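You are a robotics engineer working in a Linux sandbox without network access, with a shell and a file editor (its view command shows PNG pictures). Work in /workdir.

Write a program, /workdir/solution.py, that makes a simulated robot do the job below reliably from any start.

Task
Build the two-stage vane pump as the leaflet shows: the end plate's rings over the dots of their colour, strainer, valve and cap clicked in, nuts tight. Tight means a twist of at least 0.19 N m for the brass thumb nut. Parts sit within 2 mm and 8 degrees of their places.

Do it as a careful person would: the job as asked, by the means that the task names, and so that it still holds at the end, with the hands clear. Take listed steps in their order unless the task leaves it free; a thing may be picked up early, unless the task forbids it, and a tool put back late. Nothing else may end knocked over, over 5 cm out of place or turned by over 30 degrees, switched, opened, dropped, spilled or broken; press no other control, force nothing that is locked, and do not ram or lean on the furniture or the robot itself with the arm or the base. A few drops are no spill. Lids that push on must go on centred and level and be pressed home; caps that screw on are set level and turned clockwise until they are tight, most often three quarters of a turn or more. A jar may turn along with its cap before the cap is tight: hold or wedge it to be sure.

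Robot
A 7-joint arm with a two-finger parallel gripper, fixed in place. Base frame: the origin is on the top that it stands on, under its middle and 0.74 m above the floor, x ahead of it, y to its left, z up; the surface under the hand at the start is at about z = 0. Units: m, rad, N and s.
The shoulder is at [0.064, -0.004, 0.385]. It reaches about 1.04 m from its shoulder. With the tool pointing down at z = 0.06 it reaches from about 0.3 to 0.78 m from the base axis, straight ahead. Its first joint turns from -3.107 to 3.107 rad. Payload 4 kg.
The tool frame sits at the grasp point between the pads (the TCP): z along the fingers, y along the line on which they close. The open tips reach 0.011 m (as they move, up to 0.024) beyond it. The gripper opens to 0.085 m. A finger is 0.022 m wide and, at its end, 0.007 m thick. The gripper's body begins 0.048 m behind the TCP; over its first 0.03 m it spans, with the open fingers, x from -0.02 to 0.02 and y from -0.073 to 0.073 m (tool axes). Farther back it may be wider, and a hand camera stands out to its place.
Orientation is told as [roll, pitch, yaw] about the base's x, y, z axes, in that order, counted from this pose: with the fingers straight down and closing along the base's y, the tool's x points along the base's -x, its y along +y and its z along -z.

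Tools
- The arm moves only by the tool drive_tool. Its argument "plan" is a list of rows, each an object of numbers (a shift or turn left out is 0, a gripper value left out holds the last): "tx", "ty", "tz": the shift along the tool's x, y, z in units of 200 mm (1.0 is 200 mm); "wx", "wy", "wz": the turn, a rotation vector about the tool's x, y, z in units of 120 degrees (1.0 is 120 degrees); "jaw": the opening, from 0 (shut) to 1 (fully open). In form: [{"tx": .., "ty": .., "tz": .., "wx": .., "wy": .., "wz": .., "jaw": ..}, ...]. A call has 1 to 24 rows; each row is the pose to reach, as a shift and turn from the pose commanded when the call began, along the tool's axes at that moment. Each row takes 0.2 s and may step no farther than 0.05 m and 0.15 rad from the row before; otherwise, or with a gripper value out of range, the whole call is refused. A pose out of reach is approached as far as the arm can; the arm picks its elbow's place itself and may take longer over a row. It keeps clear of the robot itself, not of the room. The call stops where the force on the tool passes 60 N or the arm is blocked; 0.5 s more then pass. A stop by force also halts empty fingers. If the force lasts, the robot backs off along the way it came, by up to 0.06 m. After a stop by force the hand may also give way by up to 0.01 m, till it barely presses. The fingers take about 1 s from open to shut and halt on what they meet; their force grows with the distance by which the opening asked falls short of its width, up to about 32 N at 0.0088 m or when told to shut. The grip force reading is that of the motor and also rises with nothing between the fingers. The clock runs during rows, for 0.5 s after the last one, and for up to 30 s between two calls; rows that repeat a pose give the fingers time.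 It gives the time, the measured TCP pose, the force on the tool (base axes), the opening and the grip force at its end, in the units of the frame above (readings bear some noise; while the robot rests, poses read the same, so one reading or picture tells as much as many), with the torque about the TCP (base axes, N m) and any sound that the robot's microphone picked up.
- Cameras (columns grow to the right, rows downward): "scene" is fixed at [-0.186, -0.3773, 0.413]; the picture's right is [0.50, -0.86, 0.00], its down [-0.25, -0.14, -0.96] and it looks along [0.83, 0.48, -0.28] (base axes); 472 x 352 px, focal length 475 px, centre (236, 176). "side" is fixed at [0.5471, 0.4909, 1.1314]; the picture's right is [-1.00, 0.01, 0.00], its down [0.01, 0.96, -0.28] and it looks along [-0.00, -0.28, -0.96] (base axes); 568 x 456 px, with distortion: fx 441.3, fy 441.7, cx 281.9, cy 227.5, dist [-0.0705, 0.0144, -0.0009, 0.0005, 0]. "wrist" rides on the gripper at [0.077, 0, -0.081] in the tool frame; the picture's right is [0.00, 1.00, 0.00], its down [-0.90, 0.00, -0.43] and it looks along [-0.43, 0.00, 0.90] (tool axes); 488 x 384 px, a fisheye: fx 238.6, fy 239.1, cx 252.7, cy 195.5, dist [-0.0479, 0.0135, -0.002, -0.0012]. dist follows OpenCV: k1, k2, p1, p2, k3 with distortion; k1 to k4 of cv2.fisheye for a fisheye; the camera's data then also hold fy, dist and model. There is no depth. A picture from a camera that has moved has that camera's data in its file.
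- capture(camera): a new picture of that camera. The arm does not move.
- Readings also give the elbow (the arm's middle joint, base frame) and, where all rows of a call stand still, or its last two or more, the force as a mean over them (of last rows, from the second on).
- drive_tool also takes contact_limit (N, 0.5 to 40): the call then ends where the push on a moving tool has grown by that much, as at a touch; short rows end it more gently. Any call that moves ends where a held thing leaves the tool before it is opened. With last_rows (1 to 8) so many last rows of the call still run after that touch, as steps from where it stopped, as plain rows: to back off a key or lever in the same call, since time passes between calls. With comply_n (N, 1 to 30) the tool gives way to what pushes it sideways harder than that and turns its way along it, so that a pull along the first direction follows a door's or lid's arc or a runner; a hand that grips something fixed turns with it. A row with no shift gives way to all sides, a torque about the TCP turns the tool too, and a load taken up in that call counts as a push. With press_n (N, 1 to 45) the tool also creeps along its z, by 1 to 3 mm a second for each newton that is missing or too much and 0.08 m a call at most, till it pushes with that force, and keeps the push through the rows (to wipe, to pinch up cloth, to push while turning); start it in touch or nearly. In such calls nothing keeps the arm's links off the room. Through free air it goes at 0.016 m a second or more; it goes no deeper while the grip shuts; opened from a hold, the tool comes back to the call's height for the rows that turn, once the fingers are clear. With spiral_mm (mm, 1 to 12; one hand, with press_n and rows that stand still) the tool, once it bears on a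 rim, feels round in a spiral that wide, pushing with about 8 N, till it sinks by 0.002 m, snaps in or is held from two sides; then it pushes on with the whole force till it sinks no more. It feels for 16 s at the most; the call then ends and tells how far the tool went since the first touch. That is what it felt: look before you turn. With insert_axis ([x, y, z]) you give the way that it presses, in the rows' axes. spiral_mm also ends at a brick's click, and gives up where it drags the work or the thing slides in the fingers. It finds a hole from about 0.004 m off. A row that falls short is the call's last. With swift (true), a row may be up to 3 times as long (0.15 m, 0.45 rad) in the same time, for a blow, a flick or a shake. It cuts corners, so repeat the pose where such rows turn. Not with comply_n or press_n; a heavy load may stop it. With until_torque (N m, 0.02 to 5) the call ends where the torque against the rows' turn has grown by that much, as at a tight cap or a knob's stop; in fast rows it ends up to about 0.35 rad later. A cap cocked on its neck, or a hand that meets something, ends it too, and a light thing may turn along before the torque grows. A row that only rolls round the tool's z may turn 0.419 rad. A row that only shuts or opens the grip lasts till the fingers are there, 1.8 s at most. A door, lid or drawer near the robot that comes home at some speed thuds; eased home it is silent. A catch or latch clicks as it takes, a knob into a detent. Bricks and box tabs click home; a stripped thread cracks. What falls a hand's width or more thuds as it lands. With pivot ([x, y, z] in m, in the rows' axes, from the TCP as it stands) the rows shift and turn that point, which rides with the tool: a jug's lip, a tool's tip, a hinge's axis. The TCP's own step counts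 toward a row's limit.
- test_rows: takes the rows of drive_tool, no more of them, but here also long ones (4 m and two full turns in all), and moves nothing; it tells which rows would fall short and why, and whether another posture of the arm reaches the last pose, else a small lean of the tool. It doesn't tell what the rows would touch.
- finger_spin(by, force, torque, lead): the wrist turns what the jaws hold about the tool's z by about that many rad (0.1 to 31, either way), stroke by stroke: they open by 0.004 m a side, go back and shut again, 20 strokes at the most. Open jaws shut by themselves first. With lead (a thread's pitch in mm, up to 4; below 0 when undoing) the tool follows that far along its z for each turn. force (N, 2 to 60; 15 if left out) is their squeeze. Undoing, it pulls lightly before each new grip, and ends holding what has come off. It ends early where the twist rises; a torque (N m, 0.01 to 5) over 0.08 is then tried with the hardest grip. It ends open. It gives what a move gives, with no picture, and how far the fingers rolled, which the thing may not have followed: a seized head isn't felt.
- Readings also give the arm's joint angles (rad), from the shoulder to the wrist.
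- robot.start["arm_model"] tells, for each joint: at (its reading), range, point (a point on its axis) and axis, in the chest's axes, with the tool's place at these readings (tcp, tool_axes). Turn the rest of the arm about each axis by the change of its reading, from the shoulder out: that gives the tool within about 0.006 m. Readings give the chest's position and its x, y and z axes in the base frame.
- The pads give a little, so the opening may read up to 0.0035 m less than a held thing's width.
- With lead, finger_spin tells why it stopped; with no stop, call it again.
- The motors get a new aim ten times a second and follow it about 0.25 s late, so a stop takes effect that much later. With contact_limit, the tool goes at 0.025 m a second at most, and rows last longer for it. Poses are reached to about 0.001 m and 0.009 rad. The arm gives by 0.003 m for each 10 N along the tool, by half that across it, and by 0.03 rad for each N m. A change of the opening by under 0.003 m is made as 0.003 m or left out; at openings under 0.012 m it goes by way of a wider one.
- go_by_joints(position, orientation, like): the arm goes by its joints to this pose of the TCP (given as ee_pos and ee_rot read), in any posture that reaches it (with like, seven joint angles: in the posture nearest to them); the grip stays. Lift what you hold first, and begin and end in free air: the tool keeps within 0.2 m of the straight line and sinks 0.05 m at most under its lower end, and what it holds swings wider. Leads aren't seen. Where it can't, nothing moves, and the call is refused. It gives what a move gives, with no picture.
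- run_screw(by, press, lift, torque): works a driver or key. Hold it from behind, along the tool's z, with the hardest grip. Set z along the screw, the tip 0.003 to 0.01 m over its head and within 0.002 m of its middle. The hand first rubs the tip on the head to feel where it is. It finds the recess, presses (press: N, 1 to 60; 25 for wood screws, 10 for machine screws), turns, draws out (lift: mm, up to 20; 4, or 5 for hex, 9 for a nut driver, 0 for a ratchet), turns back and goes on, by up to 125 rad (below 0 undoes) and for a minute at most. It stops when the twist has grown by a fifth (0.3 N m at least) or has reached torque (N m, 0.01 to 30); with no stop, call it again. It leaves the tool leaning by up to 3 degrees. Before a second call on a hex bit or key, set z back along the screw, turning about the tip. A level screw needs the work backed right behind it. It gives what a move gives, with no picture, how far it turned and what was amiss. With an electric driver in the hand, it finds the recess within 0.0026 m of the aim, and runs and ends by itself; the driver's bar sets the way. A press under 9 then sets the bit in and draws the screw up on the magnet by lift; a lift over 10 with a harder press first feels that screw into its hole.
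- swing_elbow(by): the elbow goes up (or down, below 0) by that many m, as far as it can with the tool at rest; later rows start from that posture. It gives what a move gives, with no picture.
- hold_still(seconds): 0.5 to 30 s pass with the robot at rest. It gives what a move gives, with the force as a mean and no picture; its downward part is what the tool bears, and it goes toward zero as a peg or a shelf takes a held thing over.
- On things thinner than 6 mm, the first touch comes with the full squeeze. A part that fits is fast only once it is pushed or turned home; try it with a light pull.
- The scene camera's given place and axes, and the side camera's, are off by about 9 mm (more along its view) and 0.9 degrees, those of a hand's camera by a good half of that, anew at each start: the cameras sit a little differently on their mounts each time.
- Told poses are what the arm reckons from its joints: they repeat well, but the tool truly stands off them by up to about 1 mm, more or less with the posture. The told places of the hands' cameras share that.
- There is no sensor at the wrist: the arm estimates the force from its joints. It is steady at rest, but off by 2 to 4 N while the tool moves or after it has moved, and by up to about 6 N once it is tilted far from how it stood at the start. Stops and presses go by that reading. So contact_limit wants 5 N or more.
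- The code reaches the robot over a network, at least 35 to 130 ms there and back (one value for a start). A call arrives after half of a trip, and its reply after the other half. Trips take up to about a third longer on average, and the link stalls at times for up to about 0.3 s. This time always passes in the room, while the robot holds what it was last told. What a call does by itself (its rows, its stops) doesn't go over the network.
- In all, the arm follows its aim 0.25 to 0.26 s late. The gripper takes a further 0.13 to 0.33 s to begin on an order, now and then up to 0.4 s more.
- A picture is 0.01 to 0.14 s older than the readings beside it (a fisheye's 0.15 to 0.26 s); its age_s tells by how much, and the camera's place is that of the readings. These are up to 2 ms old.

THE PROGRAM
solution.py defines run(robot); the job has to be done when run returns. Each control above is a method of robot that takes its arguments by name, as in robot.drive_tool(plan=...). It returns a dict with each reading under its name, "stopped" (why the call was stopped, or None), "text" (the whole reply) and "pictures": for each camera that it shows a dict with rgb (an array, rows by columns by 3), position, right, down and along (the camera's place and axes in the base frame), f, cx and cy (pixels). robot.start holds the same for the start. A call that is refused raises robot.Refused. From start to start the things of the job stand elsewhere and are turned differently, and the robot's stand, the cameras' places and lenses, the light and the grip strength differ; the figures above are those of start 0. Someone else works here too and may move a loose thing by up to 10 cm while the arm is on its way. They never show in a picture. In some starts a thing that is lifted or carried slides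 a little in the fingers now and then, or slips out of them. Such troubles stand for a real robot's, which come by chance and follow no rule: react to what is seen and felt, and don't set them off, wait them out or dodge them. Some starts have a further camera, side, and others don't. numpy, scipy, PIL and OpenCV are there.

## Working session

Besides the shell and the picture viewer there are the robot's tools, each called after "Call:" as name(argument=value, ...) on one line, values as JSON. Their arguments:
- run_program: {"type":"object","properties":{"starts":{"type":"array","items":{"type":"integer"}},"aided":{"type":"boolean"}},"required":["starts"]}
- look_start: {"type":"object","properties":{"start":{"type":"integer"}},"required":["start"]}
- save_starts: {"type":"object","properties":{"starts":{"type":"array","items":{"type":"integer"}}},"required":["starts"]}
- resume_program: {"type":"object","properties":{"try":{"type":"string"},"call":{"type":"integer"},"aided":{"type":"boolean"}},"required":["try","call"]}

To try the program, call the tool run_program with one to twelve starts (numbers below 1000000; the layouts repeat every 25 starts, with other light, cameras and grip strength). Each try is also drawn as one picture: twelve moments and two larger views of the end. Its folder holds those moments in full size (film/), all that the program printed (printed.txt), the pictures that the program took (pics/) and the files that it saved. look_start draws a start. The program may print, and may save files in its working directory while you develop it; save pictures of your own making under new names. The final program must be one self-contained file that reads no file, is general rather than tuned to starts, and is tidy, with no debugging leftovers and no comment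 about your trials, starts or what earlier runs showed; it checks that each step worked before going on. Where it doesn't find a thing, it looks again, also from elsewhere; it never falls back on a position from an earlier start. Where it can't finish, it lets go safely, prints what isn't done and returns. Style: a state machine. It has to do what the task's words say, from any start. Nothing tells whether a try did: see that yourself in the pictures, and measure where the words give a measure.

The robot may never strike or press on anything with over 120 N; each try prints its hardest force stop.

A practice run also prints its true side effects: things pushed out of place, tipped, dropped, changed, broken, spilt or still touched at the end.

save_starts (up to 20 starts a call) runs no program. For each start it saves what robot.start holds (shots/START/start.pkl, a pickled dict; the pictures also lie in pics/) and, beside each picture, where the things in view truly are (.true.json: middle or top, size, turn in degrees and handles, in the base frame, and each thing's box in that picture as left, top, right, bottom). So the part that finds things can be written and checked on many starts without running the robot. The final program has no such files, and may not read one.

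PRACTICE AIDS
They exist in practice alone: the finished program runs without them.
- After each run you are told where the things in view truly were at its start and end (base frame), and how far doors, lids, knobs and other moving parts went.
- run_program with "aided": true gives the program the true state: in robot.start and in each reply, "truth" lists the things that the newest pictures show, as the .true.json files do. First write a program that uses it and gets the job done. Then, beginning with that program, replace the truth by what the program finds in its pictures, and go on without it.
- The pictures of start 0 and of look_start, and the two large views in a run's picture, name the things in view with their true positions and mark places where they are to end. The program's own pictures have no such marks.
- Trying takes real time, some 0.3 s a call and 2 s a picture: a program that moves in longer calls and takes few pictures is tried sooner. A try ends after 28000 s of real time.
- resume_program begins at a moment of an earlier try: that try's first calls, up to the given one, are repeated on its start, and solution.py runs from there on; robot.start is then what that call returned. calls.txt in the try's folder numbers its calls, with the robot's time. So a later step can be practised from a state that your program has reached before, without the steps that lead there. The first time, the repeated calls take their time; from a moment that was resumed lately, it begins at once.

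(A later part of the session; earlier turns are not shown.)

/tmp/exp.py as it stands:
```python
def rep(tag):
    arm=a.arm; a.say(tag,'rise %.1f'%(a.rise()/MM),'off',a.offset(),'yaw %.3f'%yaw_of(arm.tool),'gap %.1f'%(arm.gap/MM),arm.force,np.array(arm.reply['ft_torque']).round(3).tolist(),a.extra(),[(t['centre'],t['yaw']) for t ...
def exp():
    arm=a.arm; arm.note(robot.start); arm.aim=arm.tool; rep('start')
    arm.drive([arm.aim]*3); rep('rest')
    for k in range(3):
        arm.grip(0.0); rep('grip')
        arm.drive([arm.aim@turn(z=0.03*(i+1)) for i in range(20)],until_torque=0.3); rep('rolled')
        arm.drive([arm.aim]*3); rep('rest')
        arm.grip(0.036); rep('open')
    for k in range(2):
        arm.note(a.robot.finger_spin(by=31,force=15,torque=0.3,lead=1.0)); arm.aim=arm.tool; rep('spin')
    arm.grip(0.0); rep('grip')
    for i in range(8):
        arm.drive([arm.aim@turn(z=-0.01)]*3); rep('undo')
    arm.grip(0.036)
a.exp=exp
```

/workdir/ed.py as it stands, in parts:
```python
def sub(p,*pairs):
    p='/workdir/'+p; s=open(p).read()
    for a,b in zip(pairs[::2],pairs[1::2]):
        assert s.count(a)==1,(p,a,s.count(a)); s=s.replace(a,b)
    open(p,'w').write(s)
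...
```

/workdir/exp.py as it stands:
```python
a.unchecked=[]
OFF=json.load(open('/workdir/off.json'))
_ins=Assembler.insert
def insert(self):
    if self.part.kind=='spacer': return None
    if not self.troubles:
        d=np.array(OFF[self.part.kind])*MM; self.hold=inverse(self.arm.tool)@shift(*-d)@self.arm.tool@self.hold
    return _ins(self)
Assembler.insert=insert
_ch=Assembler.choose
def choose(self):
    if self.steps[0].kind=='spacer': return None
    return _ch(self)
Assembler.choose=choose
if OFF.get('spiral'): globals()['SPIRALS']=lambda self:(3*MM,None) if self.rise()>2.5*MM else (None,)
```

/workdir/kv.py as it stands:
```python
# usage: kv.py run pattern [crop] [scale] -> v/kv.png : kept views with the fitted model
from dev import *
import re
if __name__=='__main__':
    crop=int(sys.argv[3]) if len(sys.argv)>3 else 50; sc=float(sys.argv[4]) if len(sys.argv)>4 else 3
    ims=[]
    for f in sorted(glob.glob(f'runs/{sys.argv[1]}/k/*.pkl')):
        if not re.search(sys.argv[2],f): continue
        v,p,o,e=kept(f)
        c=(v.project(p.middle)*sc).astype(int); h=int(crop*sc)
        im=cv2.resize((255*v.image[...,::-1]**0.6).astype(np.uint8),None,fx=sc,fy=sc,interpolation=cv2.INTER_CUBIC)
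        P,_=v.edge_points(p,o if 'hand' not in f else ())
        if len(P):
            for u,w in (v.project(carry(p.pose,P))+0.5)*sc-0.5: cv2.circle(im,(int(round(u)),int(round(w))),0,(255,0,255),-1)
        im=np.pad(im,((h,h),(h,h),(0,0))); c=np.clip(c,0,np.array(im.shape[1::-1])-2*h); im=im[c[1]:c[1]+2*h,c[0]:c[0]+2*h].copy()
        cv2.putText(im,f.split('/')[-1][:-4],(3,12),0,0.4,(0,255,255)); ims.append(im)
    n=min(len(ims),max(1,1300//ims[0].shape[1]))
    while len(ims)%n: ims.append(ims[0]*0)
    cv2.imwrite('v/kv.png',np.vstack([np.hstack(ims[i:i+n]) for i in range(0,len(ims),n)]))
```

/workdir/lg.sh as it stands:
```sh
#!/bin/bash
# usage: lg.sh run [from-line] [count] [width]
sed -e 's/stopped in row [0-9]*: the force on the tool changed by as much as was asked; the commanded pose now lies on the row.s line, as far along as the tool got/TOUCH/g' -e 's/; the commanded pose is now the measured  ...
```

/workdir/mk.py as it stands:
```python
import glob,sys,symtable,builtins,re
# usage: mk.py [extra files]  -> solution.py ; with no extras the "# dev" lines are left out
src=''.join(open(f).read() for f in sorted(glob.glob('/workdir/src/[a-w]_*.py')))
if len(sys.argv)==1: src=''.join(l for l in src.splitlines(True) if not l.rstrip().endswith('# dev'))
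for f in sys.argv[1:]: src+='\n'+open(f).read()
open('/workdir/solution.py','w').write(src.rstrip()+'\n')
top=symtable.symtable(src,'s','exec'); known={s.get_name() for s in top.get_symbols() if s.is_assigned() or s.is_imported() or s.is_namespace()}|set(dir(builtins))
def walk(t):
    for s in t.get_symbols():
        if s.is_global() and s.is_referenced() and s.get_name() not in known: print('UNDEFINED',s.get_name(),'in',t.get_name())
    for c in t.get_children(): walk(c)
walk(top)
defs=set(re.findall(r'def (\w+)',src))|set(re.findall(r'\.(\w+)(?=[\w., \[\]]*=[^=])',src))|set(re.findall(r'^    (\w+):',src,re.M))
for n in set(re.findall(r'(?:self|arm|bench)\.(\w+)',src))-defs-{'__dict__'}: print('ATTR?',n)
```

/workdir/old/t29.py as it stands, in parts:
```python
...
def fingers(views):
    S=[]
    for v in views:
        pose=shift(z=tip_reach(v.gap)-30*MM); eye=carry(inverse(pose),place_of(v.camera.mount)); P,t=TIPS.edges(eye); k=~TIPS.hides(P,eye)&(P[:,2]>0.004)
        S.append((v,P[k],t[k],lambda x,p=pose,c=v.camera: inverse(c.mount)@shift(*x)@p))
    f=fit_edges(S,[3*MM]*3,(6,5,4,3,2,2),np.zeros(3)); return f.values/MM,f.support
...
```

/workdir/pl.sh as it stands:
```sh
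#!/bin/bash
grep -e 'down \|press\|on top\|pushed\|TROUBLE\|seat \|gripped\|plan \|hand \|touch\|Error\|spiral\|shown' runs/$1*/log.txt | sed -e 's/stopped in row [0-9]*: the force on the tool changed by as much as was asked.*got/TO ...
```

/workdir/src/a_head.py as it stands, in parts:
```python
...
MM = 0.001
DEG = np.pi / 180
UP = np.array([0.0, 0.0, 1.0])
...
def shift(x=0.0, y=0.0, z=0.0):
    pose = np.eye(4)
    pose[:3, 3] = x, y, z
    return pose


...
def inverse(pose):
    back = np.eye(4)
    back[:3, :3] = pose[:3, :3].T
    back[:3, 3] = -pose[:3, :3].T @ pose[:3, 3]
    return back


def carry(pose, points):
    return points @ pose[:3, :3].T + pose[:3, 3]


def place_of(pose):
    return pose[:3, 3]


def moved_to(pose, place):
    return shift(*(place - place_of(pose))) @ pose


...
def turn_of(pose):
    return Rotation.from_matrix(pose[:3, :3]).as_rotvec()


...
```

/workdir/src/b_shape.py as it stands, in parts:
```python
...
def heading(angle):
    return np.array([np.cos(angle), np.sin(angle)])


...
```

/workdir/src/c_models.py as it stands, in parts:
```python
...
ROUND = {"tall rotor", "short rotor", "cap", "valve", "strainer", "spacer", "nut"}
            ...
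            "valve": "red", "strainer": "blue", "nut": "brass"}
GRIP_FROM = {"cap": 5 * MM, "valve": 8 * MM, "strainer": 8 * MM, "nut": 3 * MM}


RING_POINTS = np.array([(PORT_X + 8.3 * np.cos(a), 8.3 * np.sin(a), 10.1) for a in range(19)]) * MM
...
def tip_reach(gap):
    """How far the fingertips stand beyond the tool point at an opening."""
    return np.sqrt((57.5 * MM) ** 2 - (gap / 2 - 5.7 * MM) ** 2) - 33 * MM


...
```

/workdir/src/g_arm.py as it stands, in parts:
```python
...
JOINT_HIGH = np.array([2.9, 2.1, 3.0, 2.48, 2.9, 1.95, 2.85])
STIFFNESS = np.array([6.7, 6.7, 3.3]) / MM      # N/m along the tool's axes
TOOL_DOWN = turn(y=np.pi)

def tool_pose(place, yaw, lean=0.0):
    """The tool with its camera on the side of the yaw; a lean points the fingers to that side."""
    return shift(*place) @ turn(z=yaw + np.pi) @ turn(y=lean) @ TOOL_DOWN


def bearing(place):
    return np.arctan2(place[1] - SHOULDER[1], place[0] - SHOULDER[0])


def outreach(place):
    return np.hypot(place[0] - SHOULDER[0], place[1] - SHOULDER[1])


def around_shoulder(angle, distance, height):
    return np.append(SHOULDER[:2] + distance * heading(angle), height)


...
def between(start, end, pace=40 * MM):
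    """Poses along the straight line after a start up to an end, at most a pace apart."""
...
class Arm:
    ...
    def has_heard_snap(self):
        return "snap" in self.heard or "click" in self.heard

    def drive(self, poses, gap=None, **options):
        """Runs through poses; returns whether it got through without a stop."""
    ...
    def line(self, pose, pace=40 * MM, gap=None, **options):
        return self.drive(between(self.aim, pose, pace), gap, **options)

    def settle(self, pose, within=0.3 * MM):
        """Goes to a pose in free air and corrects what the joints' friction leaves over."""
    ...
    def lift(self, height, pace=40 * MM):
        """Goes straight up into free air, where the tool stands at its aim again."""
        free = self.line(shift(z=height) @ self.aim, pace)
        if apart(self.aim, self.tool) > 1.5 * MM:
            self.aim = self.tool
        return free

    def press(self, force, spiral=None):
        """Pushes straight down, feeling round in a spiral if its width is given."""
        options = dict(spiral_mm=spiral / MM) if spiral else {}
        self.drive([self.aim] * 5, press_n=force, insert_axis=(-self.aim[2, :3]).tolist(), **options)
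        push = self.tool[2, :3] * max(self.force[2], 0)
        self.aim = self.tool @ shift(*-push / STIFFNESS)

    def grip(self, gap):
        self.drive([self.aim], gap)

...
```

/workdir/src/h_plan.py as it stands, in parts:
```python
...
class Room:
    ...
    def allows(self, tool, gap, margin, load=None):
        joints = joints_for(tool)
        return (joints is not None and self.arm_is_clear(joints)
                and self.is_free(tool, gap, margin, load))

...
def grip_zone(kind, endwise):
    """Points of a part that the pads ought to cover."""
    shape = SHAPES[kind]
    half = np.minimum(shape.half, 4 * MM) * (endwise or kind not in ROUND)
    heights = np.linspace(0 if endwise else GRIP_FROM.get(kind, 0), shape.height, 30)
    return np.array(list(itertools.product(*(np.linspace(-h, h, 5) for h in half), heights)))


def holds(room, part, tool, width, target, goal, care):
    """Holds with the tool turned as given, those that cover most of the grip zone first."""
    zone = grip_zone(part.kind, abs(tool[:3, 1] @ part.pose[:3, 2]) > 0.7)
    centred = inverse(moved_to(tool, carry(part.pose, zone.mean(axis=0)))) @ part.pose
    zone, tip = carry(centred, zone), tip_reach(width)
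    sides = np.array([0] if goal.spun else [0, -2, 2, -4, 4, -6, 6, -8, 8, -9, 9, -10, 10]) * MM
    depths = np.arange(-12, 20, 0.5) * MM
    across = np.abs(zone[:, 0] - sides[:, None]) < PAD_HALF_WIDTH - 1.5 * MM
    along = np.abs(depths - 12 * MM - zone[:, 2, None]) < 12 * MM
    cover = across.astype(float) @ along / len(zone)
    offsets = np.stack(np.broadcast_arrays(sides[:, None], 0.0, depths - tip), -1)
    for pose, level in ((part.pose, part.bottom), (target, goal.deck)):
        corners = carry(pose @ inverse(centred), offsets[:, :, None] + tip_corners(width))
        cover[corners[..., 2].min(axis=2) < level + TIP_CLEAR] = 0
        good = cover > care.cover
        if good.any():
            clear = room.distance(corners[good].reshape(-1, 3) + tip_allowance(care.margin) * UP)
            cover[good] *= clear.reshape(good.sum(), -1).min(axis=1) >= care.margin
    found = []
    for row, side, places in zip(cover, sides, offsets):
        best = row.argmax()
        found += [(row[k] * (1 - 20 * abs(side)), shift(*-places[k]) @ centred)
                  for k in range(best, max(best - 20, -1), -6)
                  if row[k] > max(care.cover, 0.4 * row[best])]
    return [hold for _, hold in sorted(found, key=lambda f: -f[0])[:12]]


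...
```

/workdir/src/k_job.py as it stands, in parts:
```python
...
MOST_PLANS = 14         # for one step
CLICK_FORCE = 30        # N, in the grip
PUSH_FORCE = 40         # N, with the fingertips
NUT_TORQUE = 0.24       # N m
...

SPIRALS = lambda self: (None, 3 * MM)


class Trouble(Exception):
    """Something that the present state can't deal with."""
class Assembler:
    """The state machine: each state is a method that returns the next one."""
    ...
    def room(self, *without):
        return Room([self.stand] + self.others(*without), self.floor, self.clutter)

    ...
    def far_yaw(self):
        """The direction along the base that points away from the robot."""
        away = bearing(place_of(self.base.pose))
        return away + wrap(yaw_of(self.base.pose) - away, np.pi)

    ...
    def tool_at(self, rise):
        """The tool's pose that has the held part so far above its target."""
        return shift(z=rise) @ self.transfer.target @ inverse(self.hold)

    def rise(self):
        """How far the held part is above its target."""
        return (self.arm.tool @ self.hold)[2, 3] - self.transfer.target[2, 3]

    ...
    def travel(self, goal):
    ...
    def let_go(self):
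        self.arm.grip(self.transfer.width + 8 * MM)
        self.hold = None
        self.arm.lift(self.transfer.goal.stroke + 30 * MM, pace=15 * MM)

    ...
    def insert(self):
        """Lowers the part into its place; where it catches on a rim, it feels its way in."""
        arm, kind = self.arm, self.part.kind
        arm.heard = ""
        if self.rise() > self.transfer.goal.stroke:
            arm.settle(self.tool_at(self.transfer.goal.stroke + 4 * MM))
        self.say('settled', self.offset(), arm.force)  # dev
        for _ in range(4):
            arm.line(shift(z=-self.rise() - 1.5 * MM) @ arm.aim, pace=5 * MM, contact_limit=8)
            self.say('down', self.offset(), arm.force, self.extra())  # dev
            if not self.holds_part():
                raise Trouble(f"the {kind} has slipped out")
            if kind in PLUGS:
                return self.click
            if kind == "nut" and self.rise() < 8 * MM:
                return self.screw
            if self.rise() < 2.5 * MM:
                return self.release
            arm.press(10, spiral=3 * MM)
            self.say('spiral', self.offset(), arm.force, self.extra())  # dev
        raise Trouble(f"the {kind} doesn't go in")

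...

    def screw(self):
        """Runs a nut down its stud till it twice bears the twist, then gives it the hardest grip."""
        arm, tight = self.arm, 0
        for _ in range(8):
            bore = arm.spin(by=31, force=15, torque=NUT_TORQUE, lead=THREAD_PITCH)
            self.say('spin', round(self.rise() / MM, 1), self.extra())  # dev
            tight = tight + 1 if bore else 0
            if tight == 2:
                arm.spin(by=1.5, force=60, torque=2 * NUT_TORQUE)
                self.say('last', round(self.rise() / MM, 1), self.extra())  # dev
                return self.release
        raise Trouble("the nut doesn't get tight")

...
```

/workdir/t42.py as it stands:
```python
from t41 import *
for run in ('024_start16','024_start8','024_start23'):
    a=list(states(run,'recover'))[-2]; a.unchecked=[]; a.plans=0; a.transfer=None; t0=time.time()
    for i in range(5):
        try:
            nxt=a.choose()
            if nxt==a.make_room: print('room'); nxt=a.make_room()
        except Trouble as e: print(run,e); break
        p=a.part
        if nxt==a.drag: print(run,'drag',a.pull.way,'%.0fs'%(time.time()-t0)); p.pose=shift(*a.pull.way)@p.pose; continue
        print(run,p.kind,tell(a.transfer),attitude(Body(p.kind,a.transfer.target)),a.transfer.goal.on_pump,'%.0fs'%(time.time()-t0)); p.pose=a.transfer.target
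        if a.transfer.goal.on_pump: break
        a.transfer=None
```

Call:
resume_program(try="024_start3", call=327, aided=true)

```text
start 3: the program ran to its end; ended at 796 s after 170 calls; force stops 0; side effects: none; picture: runs/026_start3/film.png
truly, at the start (base frame, m): tall stator middle [0.327, -0.657, 0.015], turned -38.0 degrees; tall rotor middle [0.518, -0.663, 0.015], turned 13.0 degrees; tall vane middle [0.427, -0.483, 0.023], turned 110.0 degrees; tall vane middle [0.416, -0.455, 0.023], turned 110.0 degrees; middle plate middle [0.083, -0.396, 0.016], turned 119.0 degrees; short stator middle [0.355, -0.815, 0.009], turned -140.0 degrees; short rotor middle [0.357, -0.534, 0.009], turned 7.0 degrees; short vane middle [0.177, -0.668, 0.009], turned -46.0 degrees; short vane middle [0.307, -0.42, 0.009], turned -36.0 degrees; end plate middle [0.005, -0.44, 0.017], turned 119.0 degrees; steel spacer middle [-0.095, -0.404, 0.008], turned -122.0 degrees; steel spacer middle [0.157, -0.467, 0.008], turned 84.0 degrees; inlet strainer middle [0.178, -0.603, 0.009], turned 2.0 degrees; exhaust valve middle [-0.167, -0.412, 0.009], turned 98.0 degrees; shaft cap middle [0.143, -0.635, 0.009], turned 163.0 degrees; brass thumb nut middle [0.093, -0.24, 0.007], turned -179.0 degrees
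truly, at the end (base frame, m): tall stator middle [0.24, -0.523, 0.053], turned -45.0 degrees; middle plate middle [0.24, -0.523, 0.072], turned 135.0 degrees; short stator middle [0.24, -0.523, 0.085], turned -45.0 degrees; end plate middle [0.24, -0.524, 0.099], turned 135.0 degrees; steel spacer middle [-0.095, -0.404, 0.008], turned -122.0 degrees; steel spacer middle [0.157, -0.467, 0.008], turned 84.0 degrees; inlet strainer middle [0.259, -0.542, 0.107], turned -84.0 degrees; exhaust valve middle [0.222, -0.506, 0.108], turned 129.0 degrees; shaft cap middle [0.24, -0.524, 0.108], turned -164.0 degrees; brass thumb nut middle [0.093, -0.24, 0.007], turned -179.0 degrees; brass thumb nut middle [0.036, -0.297, 0.007], turned -21.0 degrees; vane holder middle [0.411, -0.441, 0.007], turned 110.0 degrees; valve holder middle [0.163, -0.346, 0.006], turned 135.0 degrees; plate rest middle [0.044, -0.418, 0.006], turned 119.0 degrees; pump leaflet middle [0.086, -0.794, 0.133], turned 135.0 degrees
grasp: the strainer didn't come up
Not done: spacer, spacer, nut, nut
```

```bash
cd /workdir && ./pl.sh 026 'shown\|gripped\|plan \|hand \|set.down'
```

```text
 333 down [-1.1 0.2 -0.2] [ 2.1 -1.9 2.6] 
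 334 press [-1.7 0.3 -1.7] [-1.7 5.5 29.1] heard: snap
 340 seat cap sup 0.61 n 189 merit 0.32 [0.4 0.1 1.1] [0. 0. 0.] true[ 0.7 -0.1 -0.8] tilt 0
 375 down [-0.4 0.4 7.2] [-1.9 0.6 1.9] TOUCH
 376 press [-2.7 1.1 5.5] [-3. 6.1 27.1] 
 377 press [ 0.6 0.3 -2. ] [ 0.2 -1.2 2.1] : [-0.0021, 0.0036, -0.0074] | heard: snap | stopped in row 5: it sank and bears again, or is held from two sides
 383 seat valve sup 0.36 n 104 merit 0.33 [ 0. -0.4 0.4] [-0. -0. -0.] true[ 1.5 -0.6 0.8] tilt 4
 394 TROUBLE the strainer didn't come up stopped in row 3: the held thing left the tool
 490 down [0.1 0.2 0.3] [-1. -1.9 4.7] 
 491 press [-1. 0.6 -2.5] [-3.2 7.3 30.4] heard: snap
 497 seat strainer sup 0.56 n 121 merit 0.21 [0. 0.3 1.2] [0. 0. 0.] true[ 1.2 -0.4 -0.9] tilt 0
```

```bash
cd /workdir && echo '{"cap":[1.3,0,0],"valve":[0,0.5,0],"strainer":[0.8,0,0],"push":1}' > off.json; cat >> exp.py <<'E'
if OFF.get('push'):
    def click(self): return self.release if self.arm.has_heard_snap() else self.push_home
    Assembler.click=click
E
```

```text
(no output)
```

Call:
resume_program(try="024_start3", call=327, aided=true)

```text
start 3: the program ran to its end; ended at 1501 s after 540 calls; force stops 0; side effects: none; picture: runs/027_start3/film.png
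truly, at the start (base frame, m): tall stator middle [0.327, -0.657, 0.015], turned -38.0 degrees; tall rotor middle [0.518, -0.663, 0.015], turned 13.0 degrees; tall vane middle [0.427, -0.483, 0.023], turned 110.0 degrees; tall vane middle [0.416, -0.455, 0.023], turned 110.0 degrees; middle plate middle [0.083, -0.396, 0.016], turned 119.0 degrees; short stator middle [0.355, -0.815, 0.009], turned -140.0 degrees; short rotor middle [0.357, -0.534, 0.009], turned 7.0 degrees; short vane middle [0.177, -0.668, 0.009], turned -46.0 degrees; short vane middle [0.307, -0.42, 0.009], turned -36.0 degrees; end plate middle [0.005, -0.44, 0.017], turned 119.0 degrees; steel spacer middle [-0.095, -0.404, 0.008], turned -122.0 degrees; steel spacer middle [0.157, -0.467, 0.008], turned 84.0 degrees; inlet strainer middle [0.178, -0.603, 0.009], turned 2.0 degrees; exhaust valve middle [-0.167, -0.412, 0.009], turned 98.0 degrees; shaft cap middle [0.143, -0.635, 0.009], turned 163.0 degrees; brass thumb nut middle [0.093, -0.24, 0.007], turned -179.0 degrees
truly, at the end (base frame, m): tall stator middle [0.24, -0.523, 0.053], turned -45.0 degrees; middle plate middle [0.24, -0.524, 0.072], turned 135.0 degrees; short stator middle [0.24, -0.523, 0.085], turned -45.0 degrees; end plate middle [0.241, -0.523, 0.099], turned 135.0 degrees; steel spacer middle [-0.095, -0.404, 0.008], turned -122.0 degrees; steel spacer middle [0.157, -0.467, 0.008], turned 84.0 degrees; inlet strainer middle [0.259, -0.542, 0.107], turned 134.0 degrees; exhaust valve middle [0.223, -0.505, 0.107], turned -56.0 degrees; shaft cap middle [0.241, -0.524, 0.109], turned -170.0 degrees; brass thumb nut middle [0.093, -0.24, 0.007], turned -179.0 degrees; brass thumb nut middle [0.036, -0.297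, 0.007], turned -21.0 degrees; vane holder middle [0.411, -0.441, 0.007], turned 110.0 degrees; valve holder middle [0.163, -0.346, 0.006], turned 135.0 degrees; plate rest middle [0.044, -0.418, 0.006], turned 119.0 degrees; pump leaflet middle [0.086, -0.794, 0.133], turned 135.0 degrees
bring: the arm was stopped on its way
bring: the arm was stopped on its way
push_home: the valve doesn't click in
push_home: the valve doesn't click in
grasp: the fingers haven't got the valve
grasp: the fingers haven't got the valve
Not done: spacer, spacer, nut, nut
```

```bash
cd /workdir && ./pl.sh 027 'shown\|gripped\|plan \|hand \|set.down'
```

```text
 329 down [-0. 0.3 3.1] [-0.6 -1.2 1.3] TOUCH
 334 on top [ 0.3 -0.16 1.34] [-0.5 -0.2 3.9] heard: snap | TOUCH
 335 pushed [ 0.4 -1.26 1.14] [-4.6 11.5 39.9] 
 339 seat cap sup 0.63 n 189 merit 0.34 [0.1 0.6 1.3] [-0. -0. -0.] true[ 0.9 -0.6 -0. ] tilt 0
 369 TROUBLE the arm was stopped on its way stopped: the held thing left the tool
 440 TROUBLE the arm was stopped on its way heard: thud | stopped: the held thing left the tool
 537 down [-0.5 0.6 6.3] [ 0.3 -0.8 3.3] TOUCH
 542 on top [0.8 0.22 5.5 ] [-1.1 -1.4 0.4] TOUCH
 543 pushed [ 3.4 -3.78 1.9 ] [-1.2 5.8 36.8] 
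 544 TROUBLE the valve doesn't click in heard: snap
 604 down [-0.6 0.4 7.3] [ 0.1 -1.2 2.1] TOUCH
 609 on top [-0.3 0.42 6.3 ] [-0.8 -0.7 2.5] TOUCH
 610 pushed [-2.9 -2.38 4. ] [-7.7 9.1 41.2] 
 611 TROUBLE the valve doesn't click in 
 661 TROUBLE the fingers haven't got the valve 
 715 TROUBLE the fingers haven't got the valve 
 809 down [-1.4 0.4 6.3] [ 0.9 -1.5 1.9] TOUCH
 814 on top [ 0.4 -1.78 6. ] [-0.6 -1.1 2.5] TOUCH
 815 pushed [ 0.8 -2.28 -0.4 ] [-4.2 9.3 38.1] heard: snap
 819 seat valve sup 0.53 n 104 merit 0.48 [-0. 0.3 0.9] [0. 0. 0.] true[ 0.9 -0.1 -0.7] tilt 0
 857 down [0.1 0.4 0.2] [-0.1 -0.5 5.4] 
 862 on top [-0.16 -0.45 1.17] [-0.5 0.7 7.2] 
 863 pushed [-0.16 -0.95 -0.13] [-5.8 12.9 40.1] heard: snap
 867 seat strainer sup 0.60 n 121 merit 0.21 [-0. -0.3 0.2] [0. 0. 0.] true[ 0.8 -0.7 0.1] tilt 0
```

```bash
cd /workdir && export OMP_NUM_THREADS=1 OPENBLAS_NUM_THREADS=1; ./lg.sh 027 1 400 200 | sed -n '/\[611 /,/\[809 /p' | grep -v "^choose\|^recover\|^survey\|shown" | head -40; python3 kv.py 027_start3 '0[67].*hover' 70 2.5
```

```text
 [611 1026s] TROUBLE the valve doesn't click in 
 [653 1084s] surveyed 13 missing [] ['spacer 0.36 standing', 'valve 0.32 standing']
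 [653 1084s] plan valve hold [-3.47 0. 39.74] up [-0.3 0. -0.95] False 0.035
 [657 1119s] hover valve sup 0.54 n 120 merit 0.36 [-0.2 0.1 0. ] [-0. -0. -0.8] true[ 1.4 -0.9 -0.6] tilt 42
 [660 1124s] gripped 0.0/16.8 24.2 [-6.44 0. 44.84] [ 2.7 -2. 7.8]
 [661 1126s] TROUBLE the fingers haven't got the valve 
 [704 1184s] surveyed 13 missing [] []
 [704 1184s] plan valve hold [-21.59 0. 32.28] up [ 0.91 0. -0.42] False 0.035
 [708 1222s] hover valve sup 0.62 n 124 merit 0.57 [ 1.2 -2.3 0. ] [0. 0. 0.9] true[ 0.3 -2.7 -2.1] tilt 90
 [714 1228s] gripped 0.0/16.8 24.4 [-19.84 0. 35.2 ] [ 0.7 -0.5 5.7]
 [715 1230s] TROUBLE the fingers haven't got the valve 
 [758 1292s] surveyed 13 missing [] []
 [758 1292s] plan valve hold [ 2. 11. 19.76] up [-0. -1. -0.] False 0.04
 [762 1328s] hover valve sup 0.75 n 101 merit 0.54 [-0.8 -0.3 0. ] [0. 0. 0.5] true[ 0.3 0.2 -1. ] tilt 90
 [765 1333s] gripped 22.0/22.0 34.0 [ 1.89 11. 19.63] [ 0.1 -1.6 0.7]
 [771 1346s] hand valve sup 0.66 n 76 [1.1 0.4 0.7] [ 0. 0. -0.] true[ 0.6 -0.5 0.3] tilt 88
 [773 1348s] set down 0.06819918503375363 [ 0.1 -2.3 1. ]
 [775 1350s] plan valve hold [-6.61 -0. 32.04] up [ 0.71 0. -0.71] False 0.035
 [780 1367s] hover valve sup 0.77 n 114 merit 0.69 [-1. -0.3 0. ] [0. 0. 0.5] true[ 1.1 0. -0.1] tilt 90
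 [783 1371s] gripped 16.0/16.8 34.3 [-6.23 -0. 32.35] [-0.7 -2. 1.9]
 [789 1385s] hand valve sup 0.83 n 73 [-0.1 0.4 0.4] [ 0. -0.8 0. ] true[ 1.1 -0.1 0.5] tilt 1
 [791 1388s] set down 0.010950555610446075 [-2. 1.1 0.7]
 [793 1391s] plan valve hold [ 0. 0. 33.94] up [-0. 0. -1.] True 0.035
 [798 1402s] hover valve sup 0.68 n 111 merit 0.57 [ 0.8 0.8 -0. ] [0. 0. 0.] true[ 1.2 -0.5 0.3] tilt 0
 [801 1406s] gripped 16.0/16.8 33.4 [ 0. 0. 33.95] [-0.8 -2. 0.6]
 [807 1413s] hand valve sup 0.50 n 82 [0.8 0.4 1.3] [ 0. 0.1 -0. ] true[ 1.1 -0.6 0.3] tilt 0
 [808 1414s] settled [-0.1 0.1 12.1] [-0.6 -0.1 1.9]
 [809 1415s] down [-1.4 0.4 6.3] [ 0.9 -1.5 1.9] TOUCH
```

View /workdir/v/kv.png

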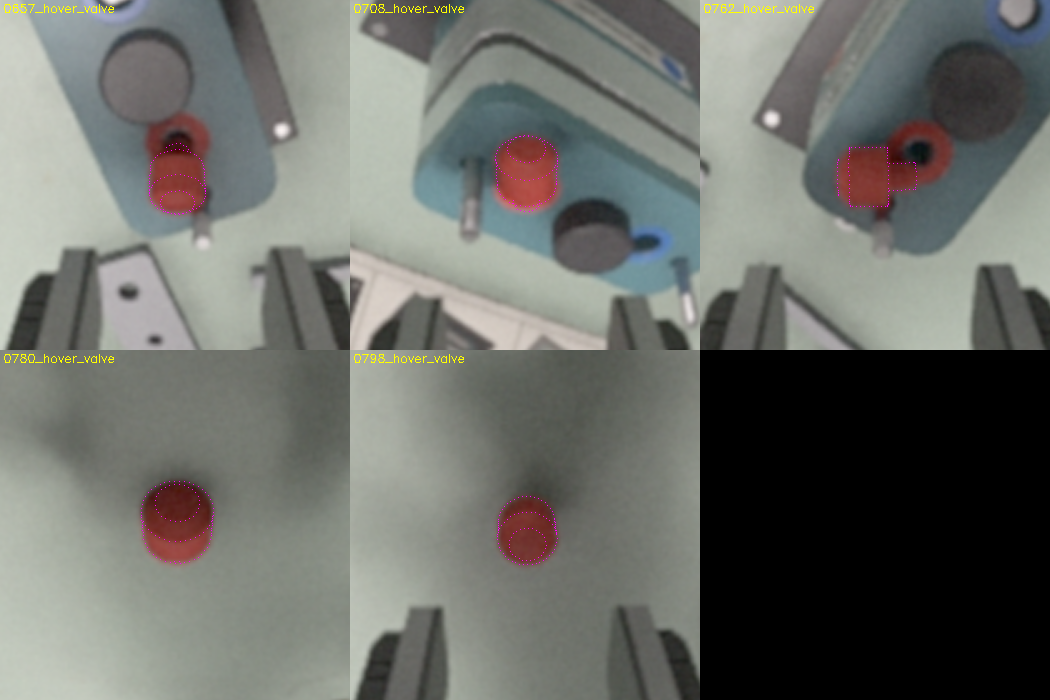

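```bash
cd /workdir && cat > exp.py <<'E'
a.unchecked=[]
def choose(self):
    arm=self.arm; cap=self.built[-1]; arm.grip(0.0)
    for where in (cap.middle+9*MM*UP, around_shoulder(bearing(cap.middle)+0.0,0.33,self.floor), around_shoulder(bearing(cap.middle)+0.5,0.70,self.floor)):
      out=np.append(heading(bearing(where)),0); tool=tool_pose(where+tip_reach(0)*UP,bearing(where))
      if not self.room().allows(shift(z=0.02)@tool,0.0,0.01): self.say('blocked'); continue
      self.travel(shift(z=0.02)@tool)
      for tilt in (0,0.15,0.3,0.45):
        arm.settle(shift(z=0.008)@tool); f0=arm.force
        arm.line(shift(z=-0.005)@tool,pace=5*MM,contact_limit=6); p0=arm.tool; f1=arm.force
        ax=-UP-tilt*out; ax/=np.linalg.norm(ax)
        arm.drive([arm.aim]*5,press_n=35,insert_axis=(ax@arm.aim[:3,:3]).tolist())
        d=(place_of(arm.tool)-place_of(p0))/MM
        self.say('r %.2f tilt'%outreach(where),tilt,'radial f0 %.1f f1 %.1f f %.1f fz %.1f'%(f0@out,f1@out,arm.force@out,arm.force[2]),'d rad %.1f z %.1f'%(d@out,d[2]),'rot',turn_of(arm.tool@inverse(p0))/DEG)
        arm.aim=arm.tool; arm.lift(0.01,pace=5*MM)
      arm.lift(0.05)
    return None
Assembler.choose=choose
E
```

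```text
(no output)
```

Call:
resume_program(try="024_start3", call=327)

```text
start 3: the program ran to its end; ended at 595 s after 79 calls; force stops 0; side effects: none; picture: runs/028_start3/film.png
truly, at the start (base frame, m): tall stator middle [0.327, -0.657, 0.015], turned -38.0 degrees; tall rotor middle [0.518, -0.663, 0.015], turned 13.0 degrees; tall vane middle [0.427, -0.483, 0.023], turned 110.0 degrees; tall vane middle [0.416, -0.455, 0.023], turned 110.0 degrees; middle plate middle [0.083, -0.396, 0.016], turned 119.0 degrees; short stator middle [0.355, -0.815, 0.009], turned -140.0 degrees; short rotor middle [0.357, -0.534, 0.009], turned 7.0 degrees; short vane middle [0.177, -0.668, 0.009], turned -46.0 degrees; short vane middle [0.307, -0.42, 0.009], turned -36.0 degrees; end plate middle [0.005, -0.44, 0.017], turned 119.0 degrees; steel spacer middle [-0.095, -0.404, 0.008], turned -122.0 degrees; steel spacer middle [0.157, -0.467, 0.008], turned 84.0 degrees; inlet strainer middle [0.178, -0.603, 0.009], turned 2.0 degrees; exhaust valve middle [-0.167, -0.412, 0.009], turned 98.0 degrees; shaft cap middle [0.143, -0.635, 0.009], turned 163.0 degrees; brass thumb nut middle [0.093, -0.24, 0.007], turned -179.0 degrees
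truly, at the end (base frame, m): tall stator middle [0.24, -0.523, 0.053], turned -45.0 degrees; middle plate middle [0.24, -0.523, 0.072], turned 135.0 degrees; short stator middle [0.24, -0.523, 0.085], turned -45.0 degrees; end plate middle [0.24, -0.523, 0.099], turned 135.0 degrees; steel spacer middle [-0.095, -0.404, 0.008], turned -122.0 degrees; steel spacer middle [0.157, -0.467, 0.008], turned 84.0 degrees; inlet strainer middle [0.178, -0.603, 0.009], turned 2.0 degrees; exhaust valve middle [-0.167, -0.412, 0.009], turned 98.0 degrees; shaft cap middle [0.24, -0.523, 0.108], turned -165.0 degrees; brass thumb nut middle [0.093, -0.24, 0.007], turned -179.0 degrees; brass thumb nut middle [0.036, -0.297, 0.007], turned -21.0 degrees; vane holder middle [0.411, -0.441, 0.007], turned 110.0 degrees; valve holder middle [0.163, -0.346, 0.006], turned 135.0 degrees
Not done: valve, strainer, spacer, spacer, nut, nut
```

```bash
cd /workdir && grep "tilt .* radial\|blocked\|Error" runs/028*/log.txt | cut -c1-200
```

```text
   [347 534s] r 0.55 tilt 0 radial f0 0.4 f1 -0.9 f -12.9 fz 35.6 d rad 0.9 z -0.1 rot [-0.22 -0.07  0.  ]
   [355 541s] r 0.55 tilt 0.15 radial f0 0.3 f1 0.9 f -7.3 fz 36.1 d rad -0.2 z -0.2 rot [-0.38 -0.13 -0.  ]
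   [362 548s] r 0.55 tilt 0.3 radial f0 0.4 f1 0.4 f -2.5 fz 36.6 d rad -0.4 z -0.2 rot [-0.72 -0.37  0.  ]
   [370 556s] r 0.55 tilt 0.45 radial f0 1.2 f1 -0.2 f 1.9 fz 34.7 d rad -0.6 z -0.3 rot [-1.19 -0.41 -0.  ]
   [372 558s] blocked
   [381 570s] r 0.70 tilt 0 radial f0 -0.4 f1 -0.8 f -17.5 fz 34.2 d rad 1.6 z -0.3 rot [-0.12 -0.13  0.  ]
   [389 577s] r 0.70 tilt 0.15 radial f0 0.1 f1 0.4 f -12.7 fz 35.8 d rad 0.1 z -0.1 rot [-0.23 -0.25 -0.  ]
   [396 585s] r 0.70 tilt 0.3 radial f0 1.6 f1 -0.2 f -7.5 fz 32.9 d rad -0.1 z -0.1 rot [-0.34 -0.54  0.  ]
   [404 592s] r 0.70 tilt 0.45 radial f0 0.3 f1 0.0 f 0.2 fz 30.4 d rad -0.6 z 0.1 rot [-0.72 -0.97  0.  ]
```

```bash
cd /workdir && export OMP_NUM_THREADS=1 OPENBLAS_NUM_THREADS=1; python3 - <<'E'
from ed import *
sub('src/g_arm.py','''STIFFNESS = np.array([6.7, 6.7, 3.3]) / MM      # N/m along the tool's axes
''','''STIFFNESS = 3.3 / MM    # N/m, against a push from below
SPLAY = 0.65            # such a push also moves the tool outwards: by this times its give and outreach
''')
between('src/g_arm.py','    def press(self','    def grip(self','''    def press(self, force, sink=0.0, spiral=None):
        """Pushes straight down on what is to sink by so much, and eases off again.

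        With a spiral's width, it feels round for a hole.
        """
        place, give = place_of(self.tool), force / STIFFNESS
        slant = 0.0 if spiral else SPLAY * outreach(place) * give / (give + max(sink, 0))
        way = np.append(-slant * heading(bearing(place)), -1)
        axis = way @ self.aim[:3, :3] / np.linalg.norm(way)
        options = dict(spiral_mm=spiral / MM) if spiral else {}
        if self.drive([self.aim] * 5, press_n=force, insert_axis=axis.tolist(), **options):
            crept = self.aim[2, 3] - self.tool[2, 3] + max(self.force[2], 0) / STIFFNESS
            self.aim = self.tool @ shift() if spiral else shift(*crept * way) @ self.aim
        self.pressed = self.reply  # dev
        self.line(shift(z=1 * MM) @ self.tool)

''')
sub('src/g_arm.py','''            crept = self.aim[2, 3] - self.tool[2, 3] + max(self.force[2], 0) / STIFFNESS
            self.aim = self.tool @ shift() if spiral else shift(*crept * way) @ self.aim
''','''            origin = self.tool if spiral else self.aim
            crept = origin[2, 3] - self.tool[2, 3] + max(self.force[2], 0) / STIFFNESS
            self.aim = shift(*crept * way) @ origin
''')
between('src/k_job.py','    def click(self):','    def screw(self):','''    def click(self):
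        """Presses a plug home; if it stays on the rim, it feels its way in and presses again."""
        arm = self.arm
        for force, spiral in ((CLICK_FORCE, None), (FEEL_FORCE, FEEL_WIDTH), (CLICK_FORCE, None)):
            arm.press(force, self.rise(), spiral)
            self.say('press', self.offset(), arm.pressed['ft_force'], arm.force, arm.heard)  # dev
            if arm.has_heard_snap():
                return self.release
            if not spiral and self.rise() < 3 * MM:
                return self.push_home
        raise Trouble(f"the {self.part.kind} doesn't go in")

    def push_home(self):
        """Lets go of a plug that hasn't snapped in and pushes on its top with the shut fingers."""
        arm, part = self.arm, self.part
        self.let_go()
        part.pose = self.transfer.target
        arm.grip(0.0)
        tool = tool_pose(carry(part.pose, (part.shape.height + tip_reach(0.0)) * UP), self.far_yaw())
        self.travel(shift(z=20 * MM) @ tool)
        arm.line(shift(z=-3 * MM) @ tool, pace=5 * MM, contact_limit=8)
        self.say('on top', (place_of(arm.tool) - place_of(tool)) / MM, arm.force, self.extra())  # dev
        arm.press(PUSH_FORCE, arm.tool[2, 3] - tool[2, 3])
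        self.say('pushed', (place_of(arm.tool) - place_of(tool)) / MM, arm.pressed['ft_force'], arm.heard)  # dev
        arm.lift(40 * MM, pace=10 * MM)
        if not arm.has_heard_snap():
            raise Trouble(f"the {part.kind} doesn't click in")
        self.fastened = True
        return self.check

''')
sub('src/k_job.py','SPIRALS = lambda self: (None, 3 * MM)\n\n\n','',
'arm.press(10, spiral=3 * MM)','arm.press(FEEL_FORCE, spiral=FEEL_WIDTH)',
'CLICK_FORCE = 30        # N, in the grip\n','FEEL_FORCE = 10         # N, while a part feels for its hole\nFEEL_WIDTH = 3 * MM\nCLICK_FORCE = 30        # N, in the grip\n')
sub('src/c_models.py','''GRIP_FROM = {"cap": 5 * MM, "valve": 8 * MM, "strainer": 8 * MM, "nut": 3 * MM}

''','''GRIP_BAND = {"cap": (5, 16.8), "valve": (8, 18.7), "strainer": (8, 21.2), "nut": (3, 14)}
''')
sub('src/h_plan.py','''    heights = np.linspace(0 if endwise else GRIP_FROM.get(kind, 0), shape.height, 30)
''','''    band = np.array(GRIP_BAND[kind]) * MM if kind in GRIP_BAND and not endwise else (0, shape.height)
    heights = np.linspace(*band, 30)
''',
'''    along = np.abs(depths - 12 * MM - zone[:, 2, None]) < 12 * MM
''','''    bite = depths - zone[:, 2, None]
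    along = (bite > (1.5 * MM if part.kind in ROUND else 0)) & (bite < 24 * MM)
''')
E
python3 mk.py x_tab.py x_dev.py; python3 t42.py; (python3 t15.py 0 1 2 3 4 5 6 8 9 > v/p1.txt 2>&1 &  python3 t15.py 10 11 12 13 14 16 18 20 23 > v/p2.txt 2>&1; wait); cat v/p1.txt v/p2.txt | sed 's/; /\n/g' | grep -e '!!' -e ROOM -e '([0-9][0-9]s)' -e Error | tr '\n' ';' | cut -c1-1500; cat v/p1.txt v/p2.txt | grep -o '\(valve\|strainer\|cap\) [SL][-0-9/]*' | cut -d' ' -f2 | sort | uniq -c | sort -rn | tr '\n' ' ' | sed 's/  */ /g'
```

```text
ATTR? astype
024_start16 drag [-0.19  0.14  0.  ] 1s
024_start16 short stator lean -0/0 hold [-0.01 -0.   21.95] standing True 1s
024_start8 short vane lean -17/-17 hold [-6.51  0.   34.12] standing False 62s
024_start8 short vane lean -0/-0 hold [ 2.    0.   33.91] standing True 62s
024_start23 nut lean -0/0 hold [ 0.    0.   11.62] inverted False 6s
024_start23 nut lean -30/60 hold [-2.25  0.   17.26] lying False 8s
024_start23 nut lean -25/65 hold [-13.7   -0.    24.21] standing False 9s
024_start23 nut lean -0/-0 hold [ 0.    0.   25.62] standing True 9s
1 66s tall rotor -0/0 (19s);ROOM;short stator r0.87 drag 0.12 lean 30 (12s);ROOM;cap S-0/-0 (11s);2 33s tall rotor -0/-0 (12s);strainer S-25/65 (10s);3 22s tall rotor 25/25 (13s);8 23s short vane S-0/-0 (15s);strainer L-0/-0 (17s);strainer S-45/45 (13s);12 35s tall rotor 25/25 (21s);valve L-30/-30 (16s);18 21s tall rotor S25/25 (10s);valve S-25/65 (10s);ROOM;!!the short vane can't be grasped 0s;
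 16 S-25/65 7 S-38/52 7 L-0/-0 6 S60/-30 5 S-45/45 2 S45/-45 2 S-30/60 1 S65/-25 1 S52/-38 1 S-0/-4 1 S-0/-15 1 S-0/-11 1 S-0/-0 1 L17/17 1 L10/10 1 L-30/-30 1 L-17/-17 1 L-10/-10 
```

```bash
cd /workdir && cat > x_drop.py <<'E'

# practice only: lets parts fall to rehearse the recovery
def rehearse(drops,seed,stop=None,once=True):
    rng=np.random.default_rng(seed); left=list(drops); _bring=Assembler.bring; _choose=Assembler.choose
    def bring(self):
        if self.part.kind in left and self.transfer.goal.on_pump and (not once or not self.troubles):
            left.remove(self.part.kind); arm=self.arm; here=place_of(arm.aim); goal=place_of(self.tool_at(0))
            p=here+rng.uniform(0,0.7)**2*(goal-here); p[2]=self.floor+rng.uniform(0.08,0.17)
            if np.linalg.norm((p-goal)[:2])<0.09: p[2]=self.floor+0.19
            try: self.travel(moved_to(arm.aim,p))
            except Trouble: pass
            self.say('LET FALL',self.part.kind,place_of(arm.aim))
            d=rng.normal(size=2); d*=0.012/np.linalg.norm(d)
            arm.drive([shift(*d*k)@arm.aim for k in (1,2,3)],gap=self.transfer.width+0.012); arm.drive([arm.aim]*3)
            if not once: self.troubles=self.plans=0
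            raise Trouble('let fall')
        return _bring(self)
    def choose(self):
        return None if self.steps and self.steps[0].kind==stop else _choose(self)
    Assembler.bring=bring; Assembler.choose=choose
E
python3 mk.py x_tab.py x_dev.py x_drop.py; echo '["024_start3",144,"a.unchecked=[]; rehearse([\"tall vane\"]*3,1,\"middle plate\",False)","bring"]' > resume.json
```

```text
ATTR? astype
```

Call:
resume_program(try="024_start3", call=144, aided=true)

```text
start 3: the program ran to its end; ended at 653 s after 209 calls; force stops 0; side effects: none; picture: runs/029_start3/film.png
truly, at the start (base frame, m): tall stator middle [0.327, -0.657, 0.015], turned -38.0 degrees; tall rotor middle [0.518, -0.663, 0.015], turned 13.0 degrees; tall vane middle [0.427, -0.483, 0.023], turned 110.0 degrees; tall vane middle [0.416, -0.455, 0.023], turned 110.0 degrees; middle plate middle [0.083, -0.396, 0.016], turned 119.0 degrees; short stator middle [0.355, -0.815, 0.009], turned -140.0 degrees; short rotor middle [0.357, -0.534, 0.009], turned 7.0 degrees; short vane middle [0.177, -0.668, 0.009], turned -46.0 degrees; short vane middle [0.307, -0.42, 0.009], turned -36.0 degrees; end plate middle [0.005, -0.44, 0.017], turned 119.0 degrees; steel spacer middle [-0.095, -0.404, 0.008], turned -122.0 degrees; steel spacer middle [0.157, -0.467, 0.008], turned 84.0 degrees; inlet strainer middle [0.178, -0.603, 0.009], turned 2.0 degrees; exhaust valve middle [-0.167, -0.412, 0.009], turned 98.0 degrees; shaft cap middle [0.143, -0.635, 0.009], turned 163.0 degrees; brass thumb nut middle [0.093, -0.24, 0.007], turned -179.0 degrees
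truly, at the end (base frame, m): tall stator middle [0.24, -0.523, 0.053], turned -45.0 degrees; tall rotor middle [0.242, -0.521, 0.053], turned 135.0 degrees; tall vane middle [0.232, -0.511, 0.053], turned 135.0 degrees; tall vane middle [0.253, -0.532, 0.053], turned 136.0 degrees; middle plate middle [0.083, -0.396, 0.016], turned 119.0 degrees; short stator middle [0.355, -0.815, 0.009], turned -140.0 degrees; short rotor middle [0.357, -0.534, 0.009], turned 7.0 degrees; short vane middle [0.177, -0.668, 0.009], turned -46.0 degrees; short vane middle [0.307, -0.42, 0.009], turned -36.0 degrees; end plate middle [0.005, -0.44, 0.017], turned 119.0 degrees; steel spacer middle [-0.095, -0.404, 0.008], turned -122.0 degrees; steel spacer middle [0.157, -0.467, 0.008], turned 84.0 degrees; inlet strainer middle [0.178, -0.603, 0.009], turned 2.0 degrees; exhaust valve middle [-0.167, -0.412, 0.009], turned 98.0 degrees; shaft cap middle [0.143, -0.635, 0.009], turned 163.0 degrees; brass thumb nut middle [0.093, -0.24, 0.007], turned -179.0 degrees
bring: let fall
bring: let fall
bring: let fall
Not done: middle plate, short rotor, short stator, short vane, short vane, end plate, cap, valve, strainer, spacer, spacer, nut, nut
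```

```bash
cd /workdir; ./lg.sh 029 1 400 180 | grep -v "^choose\|^recover\|^survey\|shown\|settled\|empty" | head -70
```

```text
 [145 266s] LET FALL tall vane [ 0.4 -0.48 0.17]
 [147 268s] TROUBLE let fall 
 [191 325s] surveyed 13 missing [] ['tall vane 0.74 lying', 'spacer 0.39 standing']
 [191 325s] plan tall vane hold [-12.57 0. 36.72] up [ 0.87 -0. -0.5 ] False 0.028
 [196 365s] hover tall vane sup 0.76 n 107 merit 0.66 [-0.6 0. 0. ] [-0. -0. -0.2] true[ 0.2 -0.1 1. ] tilt 90
 [199 369s] gripped 10.3/10.0 34.4 [-13.88 0. 36.39] [ 1. -1.6 9. ]
 [205 385s] hand tall vane sup 0.91 n 28 [0.1 0.2 0.3] [0. 0.2 0. ] true[ 0.9 -0.2 1.5] tilt 1
 [207 387s] set down 0.12148309527509572 [-0.4 -0.1 1.8]
 [209 390s] plan tall vane hold [ 4. 0. 41.41] up [-0. 0. -1.] True 0.023
 [214 400s] hover tall vane sup 0.90 n 82 merit 0.67 [ 0.7 -0. -0. ] [0. 0. 1.7] true[ 0.6 -0.2 0.8] tilt 0
 [217 404s] gripped 4.9/4.9 31.4 [ 4.55 0. 41.44] [-0.6 -0.7 1.3]
 [220 407s] LET FALL tall vane [ 0.09 -0.55 0.12]
 [222 409s] TROUBLE let fall 
 [265 465s] surveyed 13 missing [] []
 [265 465s] plan tall vane hold [ 4.03 0. 40.91] up [-0. -0. -1.] True 0.023
 [269 503s] hover tall vane sup 0.84 n 109 merit 0.63 [ 0. 0.3 -0. ] [-0. -0. -1.7] true[ 0.8 -0.2 0.5] tilt 0
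 [272 508s] gripped 5.3/4.9 31.9 [ 4.17 0. 40.66] [-1.1 -1.6 1.8]
 [275 511s] LET FALL tall vane [ 0.11 -0.54 0.08]
 [277 513s] TROUBLE let fall 
 [320 571s] surveyed 13 missing [] []
 [320 571s] plan tall vane hold [ 3.97 -0. 40.91] up [ 0. 0. -1.] True 0.023
 [324 609s] hover tall vane sup 0.86 n 83 merit 0.66 [-0.1 0.3 -0. ] [0. 0. 1.1] true[ 0.9 -0.8 0.5] tilt 0
 [327 613s] gripped 5.3/4.9 31.7 [ 4.14 -0. 40.91] [ 0.6 -0.7 0.9]
 [333 622s] hand tall vane sup 0.83 n 45 [0.6 0.5 1.3] [-0. 0.9 -0. ] true[ 1.4 -0.8 1.4] tilt 0
 [339 627s] down [ 0.4 -0.2 -1.3] [-0.4 -1.1 0.5] 
release [339 627s real 500 cpu 273] tall vane
 [344 632s] seat tall vane sup 0.68 n 6 merit 0.00 [-0.2 0. -1.3] [0. 0. 0.] true[ 0.9 -0. 2.1] tilt 0
 [353 653s] seat tall vane sup 0.55 n 108 merit 0.27 [ 0.2 -0.1 0. ] [-0. -0. -0.1] true[ 1.1 -0.4 0.7] tilt 0
```

```bash
cd /workdir && rm -f resume.json; python3 mk.py x_tab.py x_dev.py
```

```text
ATTR? astype
```

Call:
run_program(starts=[5,7,9,10,11,12,13,14,15,17,18,21], aided=true)

```text
start 5: the simulator could not run this start; take another

start 7: the simulator could not run this start; take another

start 9: the simulator could not run this start; take another

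start 10: the simulator could not run this start; take another

start 11: the simulator could not run this start; take another

start 12: the simulator could not run this start; take another

start 13: the simulator could not run this start; take another

start 14: the simulator could not run this start; take another

start 15: the simulator could not run this start; take another

start 17: the simulator could not run this start; take another

start 18: the simulator could not run this start; take another

start 21: the simulator could not run this start; take another
```

```bash
cd /workdir; df -h /workdir /tmp | tail -2; free -m | head -2; du -sh runs; ls runs | tail -15 | tr '\n' ' '; ps aux --sort=-%mem | head -5 | cut -c1-160; ls runs/030* 2>/dev/null | head -20
```

```text
/dev/vda        252G  3.9G   78G   5% /
/dev/vda        252G  3.9G   78G   5% /
               total        used        free      shared  buff/cache   available
Mem:            3984         349        3661          13         196        3635
2.4G	runs
027_start3 028_start3 029_start3 030_start10 030_start11 030_start12 030_start13 030_start14 030_start15 030_start17 030_start18 030_start21 030_start5 030_start7 030_start9 USER       PID %CPU %MEM    VSZ   RSS TTY      STAT START   TIME COMMAND
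root         1  0.3  0.3  67364 14988 ?        S<Ll 04:58   1:35 /process_api --firecracker-init --addr 0.0.0.0:2024 --max-ws-buffer-size 32768 --block-local-co
agent    11300  0.0  0.1   7112  4228 ?        R    11:49   0:00 ps aux --sort=-%mem
agent    11302  0.0  0.0   7696  3380 ?        S    11:49   0:00 cut -c1-160
runs/030_start10:
legs.txt
log.txt
pics
printed.txt
solution.py
st

runs/030_start11:
legs.txt
log.txt
pics
printed.txt
solution.py
st

runs/030_start12:
legs.txt
log.txt
pics
```

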